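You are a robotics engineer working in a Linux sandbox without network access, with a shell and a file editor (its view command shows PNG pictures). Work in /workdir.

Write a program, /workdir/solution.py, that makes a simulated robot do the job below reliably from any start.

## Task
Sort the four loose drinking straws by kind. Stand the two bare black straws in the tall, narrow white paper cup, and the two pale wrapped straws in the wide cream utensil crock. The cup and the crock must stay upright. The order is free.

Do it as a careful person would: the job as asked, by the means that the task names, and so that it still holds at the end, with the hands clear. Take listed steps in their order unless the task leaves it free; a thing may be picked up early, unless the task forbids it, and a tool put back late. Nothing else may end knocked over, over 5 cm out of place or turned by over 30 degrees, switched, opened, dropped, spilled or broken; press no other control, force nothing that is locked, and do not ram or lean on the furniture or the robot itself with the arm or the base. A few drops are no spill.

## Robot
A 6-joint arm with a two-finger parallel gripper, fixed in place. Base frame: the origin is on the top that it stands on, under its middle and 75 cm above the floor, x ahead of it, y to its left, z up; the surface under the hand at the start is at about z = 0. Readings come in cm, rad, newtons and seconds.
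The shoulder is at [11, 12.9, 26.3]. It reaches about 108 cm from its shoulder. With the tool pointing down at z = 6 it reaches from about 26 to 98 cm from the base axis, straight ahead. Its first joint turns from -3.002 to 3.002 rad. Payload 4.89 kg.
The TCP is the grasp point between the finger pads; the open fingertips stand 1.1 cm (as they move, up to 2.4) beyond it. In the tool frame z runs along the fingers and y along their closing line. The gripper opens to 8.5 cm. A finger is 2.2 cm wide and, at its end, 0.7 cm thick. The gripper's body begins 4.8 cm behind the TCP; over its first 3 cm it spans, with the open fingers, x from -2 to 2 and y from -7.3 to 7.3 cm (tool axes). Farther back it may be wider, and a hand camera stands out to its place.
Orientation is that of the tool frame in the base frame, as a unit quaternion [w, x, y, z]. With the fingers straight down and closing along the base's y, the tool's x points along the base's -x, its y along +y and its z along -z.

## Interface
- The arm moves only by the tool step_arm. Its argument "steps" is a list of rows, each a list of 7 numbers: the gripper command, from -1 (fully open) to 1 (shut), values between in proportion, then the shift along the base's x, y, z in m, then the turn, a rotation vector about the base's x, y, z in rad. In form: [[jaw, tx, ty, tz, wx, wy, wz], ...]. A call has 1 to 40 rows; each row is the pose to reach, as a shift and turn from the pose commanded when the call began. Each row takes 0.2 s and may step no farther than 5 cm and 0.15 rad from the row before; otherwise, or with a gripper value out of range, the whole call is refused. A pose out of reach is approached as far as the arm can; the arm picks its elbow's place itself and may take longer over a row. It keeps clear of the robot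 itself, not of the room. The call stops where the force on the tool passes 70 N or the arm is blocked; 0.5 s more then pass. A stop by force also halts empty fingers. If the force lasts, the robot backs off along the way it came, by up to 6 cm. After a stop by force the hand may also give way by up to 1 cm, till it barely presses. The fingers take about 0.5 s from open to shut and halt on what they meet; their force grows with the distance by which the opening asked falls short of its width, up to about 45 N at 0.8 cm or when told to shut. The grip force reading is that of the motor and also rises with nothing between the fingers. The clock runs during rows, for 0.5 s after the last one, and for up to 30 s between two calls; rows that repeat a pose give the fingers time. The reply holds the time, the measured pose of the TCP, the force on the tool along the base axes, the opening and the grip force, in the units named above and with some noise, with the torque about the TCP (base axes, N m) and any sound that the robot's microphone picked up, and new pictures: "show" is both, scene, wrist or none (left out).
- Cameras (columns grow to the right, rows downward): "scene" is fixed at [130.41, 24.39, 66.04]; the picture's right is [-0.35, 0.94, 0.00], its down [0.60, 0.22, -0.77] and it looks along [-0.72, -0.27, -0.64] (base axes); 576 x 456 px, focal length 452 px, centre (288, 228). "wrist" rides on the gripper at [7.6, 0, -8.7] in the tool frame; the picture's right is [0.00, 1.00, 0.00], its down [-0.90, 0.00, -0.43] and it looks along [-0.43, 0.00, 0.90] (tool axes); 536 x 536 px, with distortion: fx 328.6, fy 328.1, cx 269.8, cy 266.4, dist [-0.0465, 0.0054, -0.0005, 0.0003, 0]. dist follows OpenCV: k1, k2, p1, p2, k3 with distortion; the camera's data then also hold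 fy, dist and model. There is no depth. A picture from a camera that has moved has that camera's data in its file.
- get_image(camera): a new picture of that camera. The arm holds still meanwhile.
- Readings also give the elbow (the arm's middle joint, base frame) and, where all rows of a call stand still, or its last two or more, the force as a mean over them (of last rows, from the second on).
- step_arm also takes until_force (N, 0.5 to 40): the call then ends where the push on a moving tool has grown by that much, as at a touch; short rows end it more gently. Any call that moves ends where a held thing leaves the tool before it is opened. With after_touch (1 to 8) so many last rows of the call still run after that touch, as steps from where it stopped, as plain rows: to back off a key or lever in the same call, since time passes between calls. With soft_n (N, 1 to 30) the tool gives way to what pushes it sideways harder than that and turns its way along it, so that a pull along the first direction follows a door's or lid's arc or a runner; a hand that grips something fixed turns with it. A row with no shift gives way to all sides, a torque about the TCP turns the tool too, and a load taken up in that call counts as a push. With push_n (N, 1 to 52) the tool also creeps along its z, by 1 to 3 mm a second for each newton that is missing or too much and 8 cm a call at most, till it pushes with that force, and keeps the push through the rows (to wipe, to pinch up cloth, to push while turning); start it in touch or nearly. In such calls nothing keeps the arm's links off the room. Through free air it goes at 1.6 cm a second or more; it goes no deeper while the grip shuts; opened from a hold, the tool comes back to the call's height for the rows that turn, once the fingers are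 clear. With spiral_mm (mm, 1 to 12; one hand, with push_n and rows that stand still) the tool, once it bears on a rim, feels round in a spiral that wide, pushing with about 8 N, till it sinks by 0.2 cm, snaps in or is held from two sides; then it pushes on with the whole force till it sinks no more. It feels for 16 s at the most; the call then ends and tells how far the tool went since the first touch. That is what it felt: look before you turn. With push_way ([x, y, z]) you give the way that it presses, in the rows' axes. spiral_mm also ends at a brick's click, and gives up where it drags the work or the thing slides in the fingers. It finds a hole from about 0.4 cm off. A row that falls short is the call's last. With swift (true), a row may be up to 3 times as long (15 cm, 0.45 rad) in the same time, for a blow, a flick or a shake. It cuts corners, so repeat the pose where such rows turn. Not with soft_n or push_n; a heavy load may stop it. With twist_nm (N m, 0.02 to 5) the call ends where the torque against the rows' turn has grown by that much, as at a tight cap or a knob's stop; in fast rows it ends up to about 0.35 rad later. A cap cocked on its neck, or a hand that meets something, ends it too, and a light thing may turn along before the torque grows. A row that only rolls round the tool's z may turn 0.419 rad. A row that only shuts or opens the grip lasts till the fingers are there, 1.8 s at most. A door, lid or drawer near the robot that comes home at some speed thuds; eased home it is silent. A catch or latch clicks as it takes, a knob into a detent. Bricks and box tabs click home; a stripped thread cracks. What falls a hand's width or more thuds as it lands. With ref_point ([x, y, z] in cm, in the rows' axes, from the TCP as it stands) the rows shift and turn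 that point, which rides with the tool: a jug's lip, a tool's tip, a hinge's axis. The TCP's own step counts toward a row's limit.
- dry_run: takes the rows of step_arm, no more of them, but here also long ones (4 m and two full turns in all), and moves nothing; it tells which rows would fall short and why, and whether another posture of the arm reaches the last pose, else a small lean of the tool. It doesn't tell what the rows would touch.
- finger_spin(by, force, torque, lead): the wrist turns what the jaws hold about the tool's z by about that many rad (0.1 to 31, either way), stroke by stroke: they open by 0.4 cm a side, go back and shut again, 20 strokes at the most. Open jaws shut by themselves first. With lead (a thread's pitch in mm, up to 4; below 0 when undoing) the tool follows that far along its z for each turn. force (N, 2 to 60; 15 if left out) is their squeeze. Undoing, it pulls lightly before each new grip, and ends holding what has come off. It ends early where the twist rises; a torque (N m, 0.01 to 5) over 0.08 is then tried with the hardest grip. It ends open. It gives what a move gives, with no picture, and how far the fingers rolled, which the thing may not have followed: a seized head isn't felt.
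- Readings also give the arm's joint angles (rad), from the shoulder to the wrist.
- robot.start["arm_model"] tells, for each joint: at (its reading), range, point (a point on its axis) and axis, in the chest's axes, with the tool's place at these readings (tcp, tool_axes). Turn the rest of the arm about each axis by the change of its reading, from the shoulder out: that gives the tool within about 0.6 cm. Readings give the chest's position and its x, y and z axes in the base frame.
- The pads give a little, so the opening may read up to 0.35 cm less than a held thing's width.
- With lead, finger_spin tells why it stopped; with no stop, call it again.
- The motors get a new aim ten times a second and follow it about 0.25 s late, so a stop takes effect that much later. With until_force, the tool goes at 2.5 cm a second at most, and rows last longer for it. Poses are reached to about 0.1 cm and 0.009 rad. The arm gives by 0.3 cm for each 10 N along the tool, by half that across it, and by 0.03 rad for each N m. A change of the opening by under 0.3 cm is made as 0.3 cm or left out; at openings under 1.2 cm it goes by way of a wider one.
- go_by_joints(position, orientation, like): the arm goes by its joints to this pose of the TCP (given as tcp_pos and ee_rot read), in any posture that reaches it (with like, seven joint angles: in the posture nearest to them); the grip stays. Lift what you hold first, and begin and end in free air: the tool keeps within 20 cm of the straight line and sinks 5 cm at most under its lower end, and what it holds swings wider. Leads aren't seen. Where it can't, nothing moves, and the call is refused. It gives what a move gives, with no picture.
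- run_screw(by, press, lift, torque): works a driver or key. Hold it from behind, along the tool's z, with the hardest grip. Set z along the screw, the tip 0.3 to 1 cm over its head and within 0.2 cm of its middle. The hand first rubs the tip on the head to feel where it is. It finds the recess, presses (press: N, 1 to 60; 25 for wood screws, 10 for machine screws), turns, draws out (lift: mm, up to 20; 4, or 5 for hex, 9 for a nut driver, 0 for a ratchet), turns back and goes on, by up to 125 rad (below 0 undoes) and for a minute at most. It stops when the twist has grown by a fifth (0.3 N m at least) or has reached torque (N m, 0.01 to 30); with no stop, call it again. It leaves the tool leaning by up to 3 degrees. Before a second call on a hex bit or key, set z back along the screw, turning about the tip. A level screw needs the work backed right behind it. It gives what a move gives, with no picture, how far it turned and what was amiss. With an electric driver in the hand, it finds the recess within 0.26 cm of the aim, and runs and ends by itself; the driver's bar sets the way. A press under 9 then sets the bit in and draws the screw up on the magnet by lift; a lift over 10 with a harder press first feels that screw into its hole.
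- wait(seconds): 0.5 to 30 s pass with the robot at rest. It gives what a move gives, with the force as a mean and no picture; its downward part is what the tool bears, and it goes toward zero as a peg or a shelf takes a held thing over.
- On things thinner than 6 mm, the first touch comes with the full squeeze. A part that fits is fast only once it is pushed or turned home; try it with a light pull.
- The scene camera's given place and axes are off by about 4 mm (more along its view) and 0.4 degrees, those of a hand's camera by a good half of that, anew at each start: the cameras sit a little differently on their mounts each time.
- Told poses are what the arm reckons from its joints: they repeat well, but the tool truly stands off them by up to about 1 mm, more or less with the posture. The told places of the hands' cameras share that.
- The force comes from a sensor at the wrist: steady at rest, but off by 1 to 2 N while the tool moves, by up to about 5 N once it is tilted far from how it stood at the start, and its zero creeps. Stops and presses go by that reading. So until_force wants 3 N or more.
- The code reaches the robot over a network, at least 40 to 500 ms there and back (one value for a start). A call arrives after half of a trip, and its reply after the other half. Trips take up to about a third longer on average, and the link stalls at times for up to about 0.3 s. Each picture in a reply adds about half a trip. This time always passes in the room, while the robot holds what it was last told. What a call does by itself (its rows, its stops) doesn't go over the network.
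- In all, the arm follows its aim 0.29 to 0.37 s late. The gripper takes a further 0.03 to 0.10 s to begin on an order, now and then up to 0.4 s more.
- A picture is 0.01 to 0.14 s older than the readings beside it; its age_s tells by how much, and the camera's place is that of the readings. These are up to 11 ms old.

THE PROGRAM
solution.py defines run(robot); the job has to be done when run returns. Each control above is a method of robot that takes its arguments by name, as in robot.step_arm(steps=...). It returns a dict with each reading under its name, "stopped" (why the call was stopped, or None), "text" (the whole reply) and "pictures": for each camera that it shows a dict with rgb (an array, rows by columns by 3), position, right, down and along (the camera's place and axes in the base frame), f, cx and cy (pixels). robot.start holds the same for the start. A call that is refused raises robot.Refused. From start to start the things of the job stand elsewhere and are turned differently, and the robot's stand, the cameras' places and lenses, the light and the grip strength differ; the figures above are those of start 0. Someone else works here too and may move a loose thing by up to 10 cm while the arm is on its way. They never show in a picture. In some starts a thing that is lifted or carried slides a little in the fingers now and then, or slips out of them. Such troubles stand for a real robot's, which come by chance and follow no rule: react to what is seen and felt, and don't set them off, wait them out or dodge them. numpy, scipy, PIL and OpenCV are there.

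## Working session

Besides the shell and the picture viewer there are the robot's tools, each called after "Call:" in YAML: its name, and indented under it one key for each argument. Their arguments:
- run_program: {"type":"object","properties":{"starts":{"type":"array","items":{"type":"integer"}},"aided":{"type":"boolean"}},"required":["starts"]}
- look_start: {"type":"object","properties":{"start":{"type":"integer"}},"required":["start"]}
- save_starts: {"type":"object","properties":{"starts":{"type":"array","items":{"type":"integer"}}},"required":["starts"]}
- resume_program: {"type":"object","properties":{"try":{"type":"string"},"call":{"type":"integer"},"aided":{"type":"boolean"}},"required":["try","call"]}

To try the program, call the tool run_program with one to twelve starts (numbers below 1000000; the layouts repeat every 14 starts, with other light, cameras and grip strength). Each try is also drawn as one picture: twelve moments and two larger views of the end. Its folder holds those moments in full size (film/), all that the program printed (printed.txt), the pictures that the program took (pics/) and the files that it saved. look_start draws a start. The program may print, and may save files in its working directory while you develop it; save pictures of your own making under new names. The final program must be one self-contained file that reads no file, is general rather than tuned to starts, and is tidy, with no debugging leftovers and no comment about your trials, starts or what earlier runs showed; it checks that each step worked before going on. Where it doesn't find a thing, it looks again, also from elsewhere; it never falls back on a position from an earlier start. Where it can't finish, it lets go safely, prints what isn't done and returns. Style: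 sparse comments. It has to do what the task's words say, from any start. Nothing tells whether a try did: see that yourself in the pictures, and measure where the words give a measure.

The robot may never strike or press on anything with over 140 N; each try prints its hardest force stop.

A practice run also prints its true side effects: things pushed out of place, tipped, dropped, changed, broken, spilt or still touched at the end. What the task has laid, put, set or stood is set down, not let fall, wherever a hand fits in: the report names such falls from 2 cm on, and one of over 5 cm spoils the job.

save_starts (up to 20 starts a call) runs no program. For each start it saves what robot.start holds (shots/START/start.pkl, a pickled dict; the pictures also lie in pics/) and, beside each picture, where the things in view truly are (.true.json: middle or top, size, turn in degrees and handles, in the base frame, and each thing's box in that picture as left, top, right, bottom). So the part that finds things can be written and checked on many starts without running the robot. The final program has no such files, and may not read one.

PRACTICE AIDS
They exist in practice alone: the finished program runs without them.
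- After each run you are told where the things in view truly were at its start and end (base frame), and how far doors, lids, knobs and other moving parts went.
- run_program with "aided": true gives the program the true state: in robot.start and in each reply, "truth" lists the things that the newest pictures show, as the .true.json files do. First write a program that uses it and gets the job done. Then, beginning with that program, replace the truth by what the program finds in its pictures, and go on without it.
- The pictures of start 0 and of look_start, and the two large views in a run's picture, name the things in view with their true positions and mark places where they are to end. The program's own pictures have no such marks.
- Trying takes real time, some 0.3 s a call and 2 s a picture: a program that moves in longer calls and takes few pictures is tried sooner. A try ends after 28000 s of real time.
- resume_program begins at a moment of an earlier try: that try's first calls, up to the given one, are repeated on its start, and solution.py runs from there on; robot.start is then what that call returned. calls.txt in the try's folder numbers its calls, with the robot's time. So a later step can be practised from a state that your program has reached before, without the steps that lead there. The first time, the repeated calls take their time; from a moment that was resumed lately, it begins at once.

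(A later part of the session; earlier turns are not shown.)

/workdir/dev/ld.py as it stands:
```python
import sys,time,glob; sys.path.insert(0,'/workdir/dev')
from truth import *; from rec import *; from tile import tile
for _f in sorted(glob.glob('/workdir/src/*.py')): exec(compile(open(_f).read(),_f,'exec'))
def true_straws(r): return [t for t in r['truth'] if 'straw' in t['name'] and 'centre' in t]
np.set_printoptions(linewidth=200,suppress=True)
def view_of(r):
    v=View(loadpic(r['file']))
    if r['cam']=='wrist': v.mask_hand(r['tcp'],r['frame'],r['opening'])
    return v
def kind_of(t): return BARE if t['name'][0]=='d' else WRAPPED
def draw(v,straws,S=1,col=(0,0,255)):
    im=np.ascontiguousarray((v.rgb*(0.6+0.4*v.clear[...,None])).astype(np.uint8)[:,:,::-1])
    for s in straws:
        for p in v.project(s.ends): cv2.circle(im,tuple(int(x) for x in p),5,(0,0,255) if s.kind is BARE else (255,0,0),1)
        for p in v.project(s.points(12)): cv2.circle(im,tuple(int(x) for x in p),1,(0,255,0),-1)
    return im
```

Call:
run_program:
  starts: [6000,6001,6002,6003,6004,6005,6006,6007,6008,6009,6010,6011]

```text
start 6000: the program ran to its end; ended at 239 s after 116 calls; force stops 0; side effects: none; picture: runs/033_start6000/film.png
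truly, at the start (base frame, cm): drinking straw middle [69.4, 15.5, 0.9], turned 180.0 degrees; drinking straw middle [69.4, 29.5, 0.9], turned 180.0 degrees; wrapped straw middle [69.4, 22.5, 0.9], turned -180.0 degrees; wrapped straw middle [69.4, 36.5, 0.9], turned -180.0 degrees; utensil crock middle [59.4, 62.8, 8.0], turned -18.0 degrees
truly, at the end (base frame, cm): drinking straw middle [64.3, -7.4, 11.0], turned 31.0 degrees; paper cup top [61.6, -9.3, 0.6], turned -156.0 degrees; drinking straw middle [63.8, -11.4, 10.9], turned -47.0 degrees; paper cup middle [61.6, -9.3, 7.3], turned -156.0 degrees
Done: two black straws stand in the cup and two wrapped straws in the crock.

start 6001: the program ran to its end; ended at 212 s after 112 calls; force stops 0; side effects: none; picture: runs/033_start6001/film.png
truly, at the start (base frame, cm): drinking straw middle [50.0, -19.7, 0.9], turned -180.0 degrees; paper cup top [44.6, -36.6, 0.6], turned -147.0 degrees; drinking straw middle [50.0, -5.7, 0.9], turned -180.0 degrees; wrapped straw middle [50.0, -12.7, 0.9], turned -180.0 degrees; wrapped straw middle [50.0, 1.3, 0.9], turned -180.0 degrees; paper cup middle [44.6, -36.6, 7.3], turned -147.0 degrees
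truly, at the end (base frame, cm): drinking straw middle [47.6, -36.8, 10.9], turned 177.0 degrees; paper cup top [44.6, -36.6, 0.6], turned -147.0 degrees; drinking straw middle [44.8, -39.6, 10.9], turned 99.0 degrees; wrapped straw middle [47.9, 45.0, 12.4], turned -171.0 degrees; wrapped straw middle [41.1, 47.9, 12.4], turned -57.0 degrees; paper cup middle [44.6, -36.6, 7.3], turned -147.0 degrees
Done: two black straws stand in the cup and two wrapped straws in the crock.

start 6002: the program ran to its end; ended at 244 s after 120 calls; force stops 0; side effects: none; picture: runs/033_start6002/film.png
truly, at the start (base frame, cm): drinking straw middle [50.0, -47.5, 0.9], turned 180.0 degrees; paper cup top [31.1, -82.8, 0.6], turned -53.0 degrees; drinking straw middle [50.0, -33.5, 0.9], turned 180.0 degrees; wrapped straw middle [50.0, -40.5, 0.9], turned 180.0 degrees; wrapped straw middle [50.0, -26.5, 0.9], turned 180.0 degrees; bamboo tray middle [49.0, -37.0, 0.8], turned 90.0 degrees; utensil crock middle [46.1, -5.4, 8.0], turned 139.0 degrees
truly, at the end (base frame, cm): drinking straw middle [30.9, -80.7, 10.4], turned -68.0 degrees; paper cup top [31.1, -82.8, 0.6], turned -53.0 degrees; drinking straw middle [29.9, -85.7, 11.0], turned 66.0 degrees; wrapped straw middle [50.4, -4.6, 12.4], turned -167.0 degrees; wrapped straw middle [49.2, -8.5, 12.4], turned 136.0 degrees; paper cup middle [31.1, -82.8, 7.3], turned -53.0 degrees
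Done: two black straws stand in the cup and two wrapped straws in the crock.

start 6003: the program ran to its end; ended at 213 s after 111 calls; force stops 0; side effects: none; picture: runs/033_start6003/film.png
truly, at the start (base frame, cm): drinking straw middle [56.0, -5.0, 0.9], turned 90.0 degrees; drinking straw middle [70.0, -5.0, 0.9], turned 90.0 degrees; wrapped straw middle [63.0, -5.0, 0.9], turned 90.0 degrees; wrapped straw middle [77.0, -5.0, 0.9], turned 90.0 degrees; paper cup middle [37.0, -11.1, 7.3], turned -67.0 degrees; bamboo tray middle [66.5, -4.0, 0.8], turned 0.0 degrees
truly, at the end (base frame, cm): drinking straw middle [36.5, -14.1, 10.9], turned -102.0 degrees; paper cup top [37.0, -11.1, 0.6], turned -67.0 degrees; drinking straw middle [38.5, -8.4, 10.9], turned -120.0 degrees; wrapped straw middle [104.6, 11.8, 12.4], turned -58.0 degrees; wrapped straw middle [106.4, 3.3, 12.4], turned 85.0 degrees; paper cup middle [37.0, -11.1, 7.3], turned -67.0 degrees
Done: two black straws stand in the cup and two wrapped straws in the crock.

start 6004: the program ran to its end; ended at 202 s after 110 calls; force stops 0; side effects: none; picture: runs/033_start6004/film.png
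truly, at the start (base frame, cm): drinking straw middle [45.0, -45.6, 0.9], turned -180.0 degrees; drinking straw middle [45.0, -31.6, 0.9], turned -180.0 degrees; wrapped straw middle [45.0, -38.6, 0.9], turned -180.0 degrees; wrapped straw middle [45.0, -24.6, 0.9], turned -180.0 degrees; bamboo tray middle [44.0, -35.1, 0.8], turned 90.0 degrees; paper cup middle [39.5, -78.6, 7.3], turned -47.0 degrees
truly, at the end (base frame, cm): drinking straw middle [42.3, -79.8, 10.9], turned 151.0 degrees; paper cup top [39.5, -78.6, 0.6], turned -47.0 degrees; drinking straw middle [38.8, -81.4, 10.8], turned 74.0 degrees; wrapped straw middle [58.8, 8.2, 12.4], turned -149.0 degrees; wrapped straw middle [58.7, 3.7, 12.4], turned 150.0 degrees; paper cup middle [39.5, -78.6, 7.3], turned -47.0 degrees
Done: two black straws stand in the cup and two wrapped straws in the crock.

start 6005: the program ran to its end; ended at 208 s after 111 calls; force stops 0; side effects: none; picture: runs/033_start6005/film.png
truly, at the start (base frame, cm): drinking straw middle [53.5, -44.5, 0.9], turned -180.0 degrees; paper cup top [38.3, -74.1, 0.6], turned 120.0 degrees; drinking straw middle [53.5, -30.5, 0.9], turned -180.0 degrees; wrapped straw middle [53.5, -37.5, 0.9], turned -180.0 degrees; wrapped straw middle [53.5, -23.5, 0.9], turned -180.0 degrees; bamboo tray middle [52.5, -34.0, 0.8], turned 90.0 degrees; paper cup middle [38.3, -74.1, 7.3], turned 120.0 degrees
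truly, at the end (base frame, cm): drinking straw middle [37.3, -77.0, 10.9], turned 74.0 degrees; paper cup top [38.3, -74.1, 0.6], turned 120.0 degrees; drinking straw middle [40.3, -76.4, 10.9], turned 131.0 degrees; wrapped straw middle [48.6, 21.4, 12.3], turned -150.0 degrees; wrapped straw middle [46.8, 23.3, 12.4], turned -116.0 degrees; paper cup middle [38.3, -74.1, 7.3], turned 120.0 degrees
Done: two black straws stand in the cup and two wrapped straws in the crock.

start 6006: the program ran to its end; ended at 214 s after 111 calls; force stops 0; side effects: none; picture: runs/033_start6006/film.png
truly, at the start (base frame, cm): drinking straw middle [56.3, -5.0, 0.9], turned 90.0 degrees; drinking straw middle [70.3, -5.0, 0.9], turned 90.0 degrees; wrapped straw middle [63.3, -5.0, 0.9], turned 90.0 degrees; wrapped straw middle [77.3, -5.0, 0.9], turned 90.0 degrees; bamboo tray middle [66.8, -4.0, 0.8], turned 0.0 degrees; paper cup middle [39.2, 6.3, 7.3], turned 135.0 degrees
truly, at the end (base frame, cm): drinking straw middle [39.3, 3.3, 10.9], turned 90.0 degrees; paper cup top [39.2, 6.3, 0.6], turned 135.0 degrees; drinking straw middle [40.1, 9.1, 10.9], turned -110.0 degrees; wrapped straw middle [99.7, -6.0, 12.4], turned 138.0 degrees; wrapped straw middle [99.8, -0.5, 12.4], turned -143.0 degrees; paper cup middle [39.2, 6.3, 7.3], turned 135.0 degrees
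Done: two black straws stand in the cup and two wrapped straws in the crock.

start 6007: the program ran to its end; ended at 261 s after 115 calls; force stops 0; side effects: none; picture: runs/033_start6007/film.png
truly, at the start (base frame, cm): drinking straw middle [75.0, 1.1, 0.9], turned -180.0 degrees; drinking straw middle [75.0, 15.1, 0.9], turned -180.0 degrees; wrapped straw middle [75.0, 8.1, 0.9], turned -180.0 degrees; wrapped straw middle [75.0, 22.1, 0.9], turned -180.0 degrees; utensil crock middle [61.6, 53.3, 8.0], turned 169.0 degrees
truly, at the end (base frame, cm): drinking straw middle [72.9, -16.0, 10.9], turned -53.0 degrees; paper cup top [71.0, -13.5, 0.6], turned -80.0 degrees; drinking straw middle [74.1, -13.7, 10.9], turned -32.0 degrees; wrapped straw middle [65.9, 53.5, 12.4], turned 0.0 degrees; wrapped straw middle [63.4, 57.4, 12.4], turned 70.0 degrees; paper cup middle [71.0, -13.5, 7.3], turned -80.0 degrees
Done: two black straws stand in the cup and two wrapped straws in the crock.

start 6008: the program ran to its end; ended at 239 s after 111 calls; force stops 0; side effects: none; picture: runs/033_start6008/film.png
truly, at the start (base frame, cm): drinking straw middle [60.9, -14.5, 0.9], turned -180.0 degrees; paper cup top [43.3, -29.1, 0.6], turned 70.0 degrees; drinking straw middle [60.9, -0.5, 0.9], turned -180.0 degrees; wrapped straw middle [60.9, -7.5, 0.9], turned -180.0 degrees; wrapped straw middle [60.9, 6.5, 0.9], turned -180.0 degrees; paper cup middle [43.3, -29.1, 7.3], turned 70.0 degrees; bamboo tray middle [59.9, -4.0, 0.8], turned 90.0 degrees
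truly, at the end (base frame, cm): drinking straw middle [44.6, -26.5, 10.8], turned -115.0 degrees; paper cup top [43.3, -29.1, 0.6], turned 70.0 degrees; drinking straw middle [44.0, -32.0, 10.9], turned 105.0 degrees; wrapped straw middle [45.3, 46.9, 12.6], turned -172.0 degrees; wrapped straw middle [41.5, 50.3, 12.4], turned -77.0 degrees; paper cup middle [43.3, -29.1, 7.3], turned 70.0 degrees
Done: two black straws stand in the cup and two wrapped straws in the crock.

start 6009: the program ran to its end; ended at 212 s after 111 calls; force stops 0; side effects: none; picture: runs/033_start6009/film.png
truly, at the start (base frame, cm): drinking straw middle [45.2, -25.5, 0.9], turned 135.0 degrees; drinking straw middle [55.1, -15.6, 0.9], turned 135.0 degrees; wrapped straw middle [50.1, -20.6, 0.9], turned 135.0 degrees; wrapped straw middle [60.0, -10.7, 0.9], turned 135.0 degrees; bamboo tray middle [51.9, -17.4, 0.8], turned 45.0 degrees
truly, at the end (base frame, cm): drinking straw middle [19.8, -58.0, 10.9], turned 125.0 degrees; paper cup top [17.9, -55.8, 0.6], turned 75.0 degrees; drinking straw middle [16.6, -58.5, 10.9], turned 62.0 degrees; wrapped straw middle [94.2, 2.2, 12.3], turned 139.0 degrees; wrapped straw middle [95.1, 5.6, 12.3], turned -168.0 degrees; paper cup middle [17.9, -55.8, 7.3], turned 75.0 degrees
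Done: two black straws stand in the cup and two wrapped straws in the crock.

start 6010: the program ran to its end; ended at 221 s after 109 calls; force stops 0; side effects: none; picture: runs/033_start6010/film.png
truly, at the start (base frame, cm): drinking straw middle [50.0, -34.8, 0.9], turned -180.0 degrees; drinking straw middle [50.0, -20.8, 0.9], turned -180.0 degrees; wrapped straw middle [50.0, -27.8, 0.9], turned -180.0 degrees; crock top [51.1, 6.9, 1.0], turned 70.0 degrees; wrapped straw middle [50.0, -13.8, 0.9], turned -180.0 degrees; utensil crock middle [51.1, 6.9, 8.0], turned 70.0 degrees
truly, at the end (base frame, cm): drinking straw middle [42.0, -74.5, 11.0], turned 155.0 degrees; paper cup top [39.1, -73.2, 0.6], turned -67.0 degrees; drinking straw middle [38.4, -76.1, 10.9], turned 74.0 degrees; wrapped straw middle [53.8, 10.4, 12.5], turned -122.0 degrees; wrapped straw middle [54.8, 4.6, 12.4], turned 145.0 degrees; paper cup middle [39.1, -73.2, 7.3], turned -67.0 degrees
Done: two black straws stand in the cup and two wrapped straws in the crock.

start 6011: the program ran to its end; ended at 242 s after 116 calls; force stops 0; side effects: none; picture: runs/033_start6011/film.png
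truly, at the start (base frame, cm): drinking straw middle [75.0, -2.0, 0.9], turned -180.0 degrees; paper cup top [74.2, -35.4, 0.6], turned 2.0 degrees; drinking straw middle [75.0, 12.0, 0.9], turned -180.0 degrees; wrapped straw middle [75.0, 5.0, 0.9], turned -180.0 degrees; wrapped straw middle [75.0, 19.0, 0.9], turned -180.0 degrees
truly, at the end (base frame, cm): drinking straw middle [75.2, -32.7, 10.8], turned 71.0 degrees; paper cup top [74.2, -35.4, 0.6], turned 2.0 degrees; drinking straw middle [75.2, -38.2, 10.9], turned -75.0 degrees; wrapped straw middle [75.8, 35.9, 12.3], turned -3.0 degrees; wrapped straw middle [74.7, 39.4, 12.3], turned 48.0 degrees; paper cup middle [74.2, -35.4, 7.3], turned 2.0 degrees
Done: two black straws stand in the cup and two wrapped straws in the crock.
```

```bash
cd /workdir && cp solution.py dev/v033.py && cat dev/t28.py && python3 dev/t28.py 033_start6000 033_start6002 && for d in runs/033_start60*; do echo "$d: $(wc -l < $d/printed.txt) line(s): $(head -c 200 $d/printed.txt | tr '\n' '|')"; done
```

```text
exec(open('/workdir/dev/ld.py').read())
L=layouts(); ims=[]; labs=[]
for d in sys.argv[1:]:
    fs=sorted(glob.glob(f'/workdir/runs/{d}/pics/*wrist.png'))[-4:]
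    best=None
    for f in fs[::-1]:
        v=View(loadpic(f))
        c=vessels_anywhere(v,CROCK)
        if c and c[0][1]>0.5 and v.pos[2]>45: best=(f,v,c[0][0]); break
    if best is None: print('none',d); continue
    f,v,xy=best; u,w=v.project(lifted(xy,14)).astype(int)
    im=cv2.copyMakeBorder(cv2.imread(f),150,150,150,150,0)[w+30:w+270,u+30:u+270]
    ims.append(cv2.resize(im,None,fx=1.5,fy=1.5,interpolation=cv2.INTER_CUBIC)); labs.append(d[4:]+' '+os.path.basename(f)[:3])
tile(ims,'/workdir/dev/t.png',min(4,len(ims)),1.0,labs)
runs/033_start6000: 1 line(s): Done: two black straws stand in the cup and two wrapped straws in the crock.|
runs/033_start6001: 1 line(s): Done: two black straws stand in the cup and two wrapped straws in the crock.|
runs/033_start6002: 1 line(s): Done: two black straws stand in the cup and two wrapped straws in the crock.|
runs/033_start6003: 1 line(s): Done: two black straws stand in the cup and two wrapped straws in the crock.|
runs/033_start6004: 1 line(s): Done: two black straws stand in the cup and two wrapped straws in the crock.|
runs/033_start6005: 1 line(s): Done: two black straws stand in the cup and two wrapped straws in the crock.|
runs/033_start6006: 1 line(s): Done: two black straws stand in the cup and two wrapped straws in the crock.|
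runs/033_start6007: 1 line(s): Done: two black straws stand in the cup and two wrapped straws in the crock.|
runs/033_start6008: 1 line(s): Done: two black straws stand in the cup and two wrapped straws in the crock.|
runs/033_start6009: 1 line(s): Done: two black straws stand in the cup and two wrapped straws in the crock.|
runs/033_start6010: 1 line(s): Done: two black straws stand in the cup and two wrapped straws in the crock.|
runs/033_start6011: 1 line(s): Done: two black straws stand in the cup and two wrapped straws in the crock.|
```

View /workdir/runs/033_start6000/film.png

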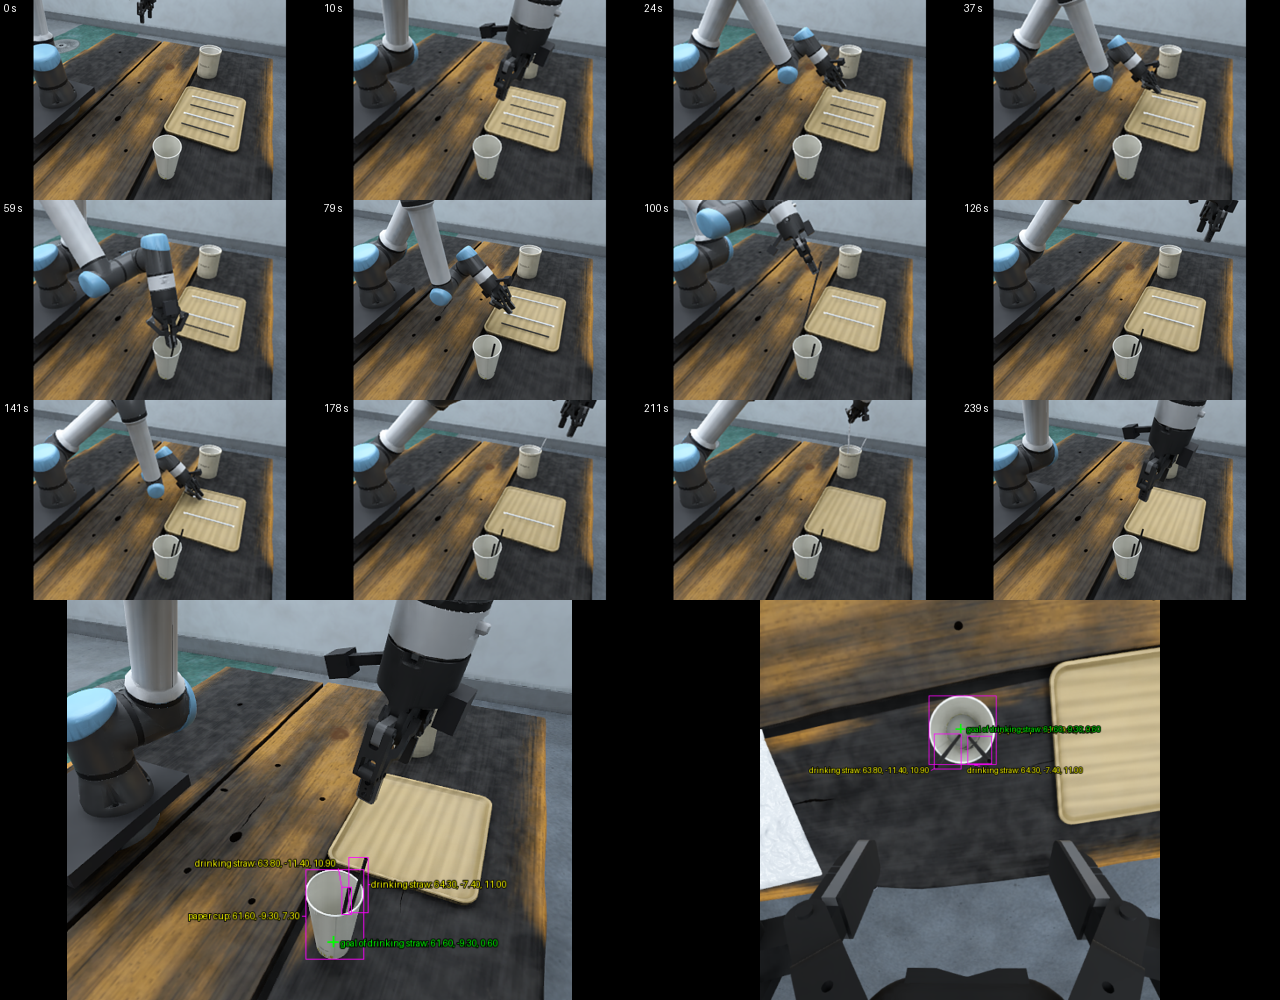

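View /workdir/dev/t.png

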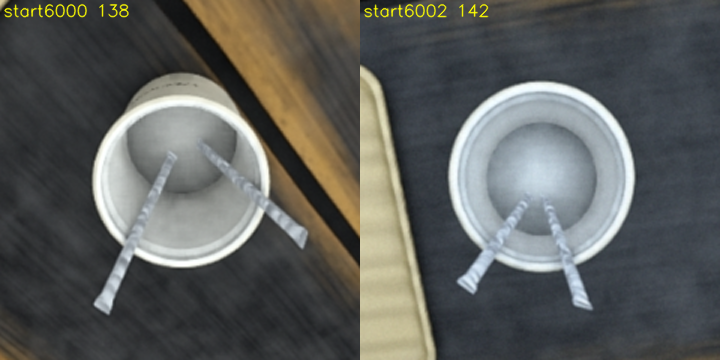

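View /workdir/runs/033_start6002/film.png

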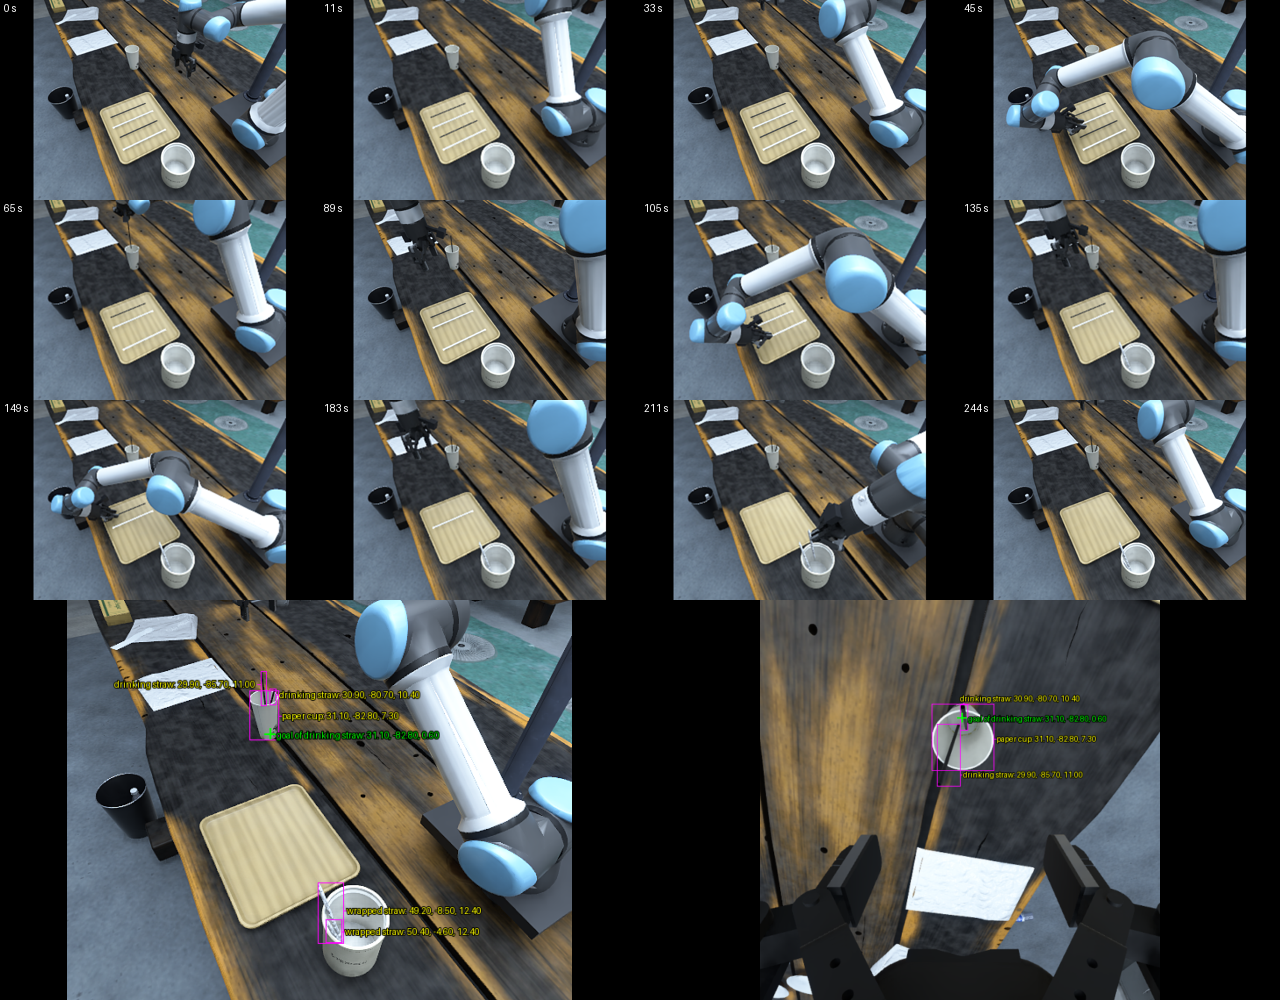

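```bash
cd /workdir && md5sum solution.py && grep -nE "open\(|truth|pickle|imwrite|np\.save|TODO|debug" solution.py; grep -n "print(" solution.py; ls runs/033_start6002/pics | tail -8
```

```text
ed4ba94f111c9ea297432c7ea5182782  solution.py
1020:        print(f"no upright {vessel.shape.name} is to be seen")
1273:                print(trouble)
1284:                print(trouble)
1287:            print(f"Not done: {count} {kind.name}(s) not seen standing in the {kind.home.name}.")
1289:            print("Done: two black straws stand in the cup and two wrapped straws in the crock.")
137_wrist.json
137_wrist.png
139_wrist.json
139_wrist.png
142_wrist.json
142_wrist.png
145_wrist.json
145_wrist.png
```

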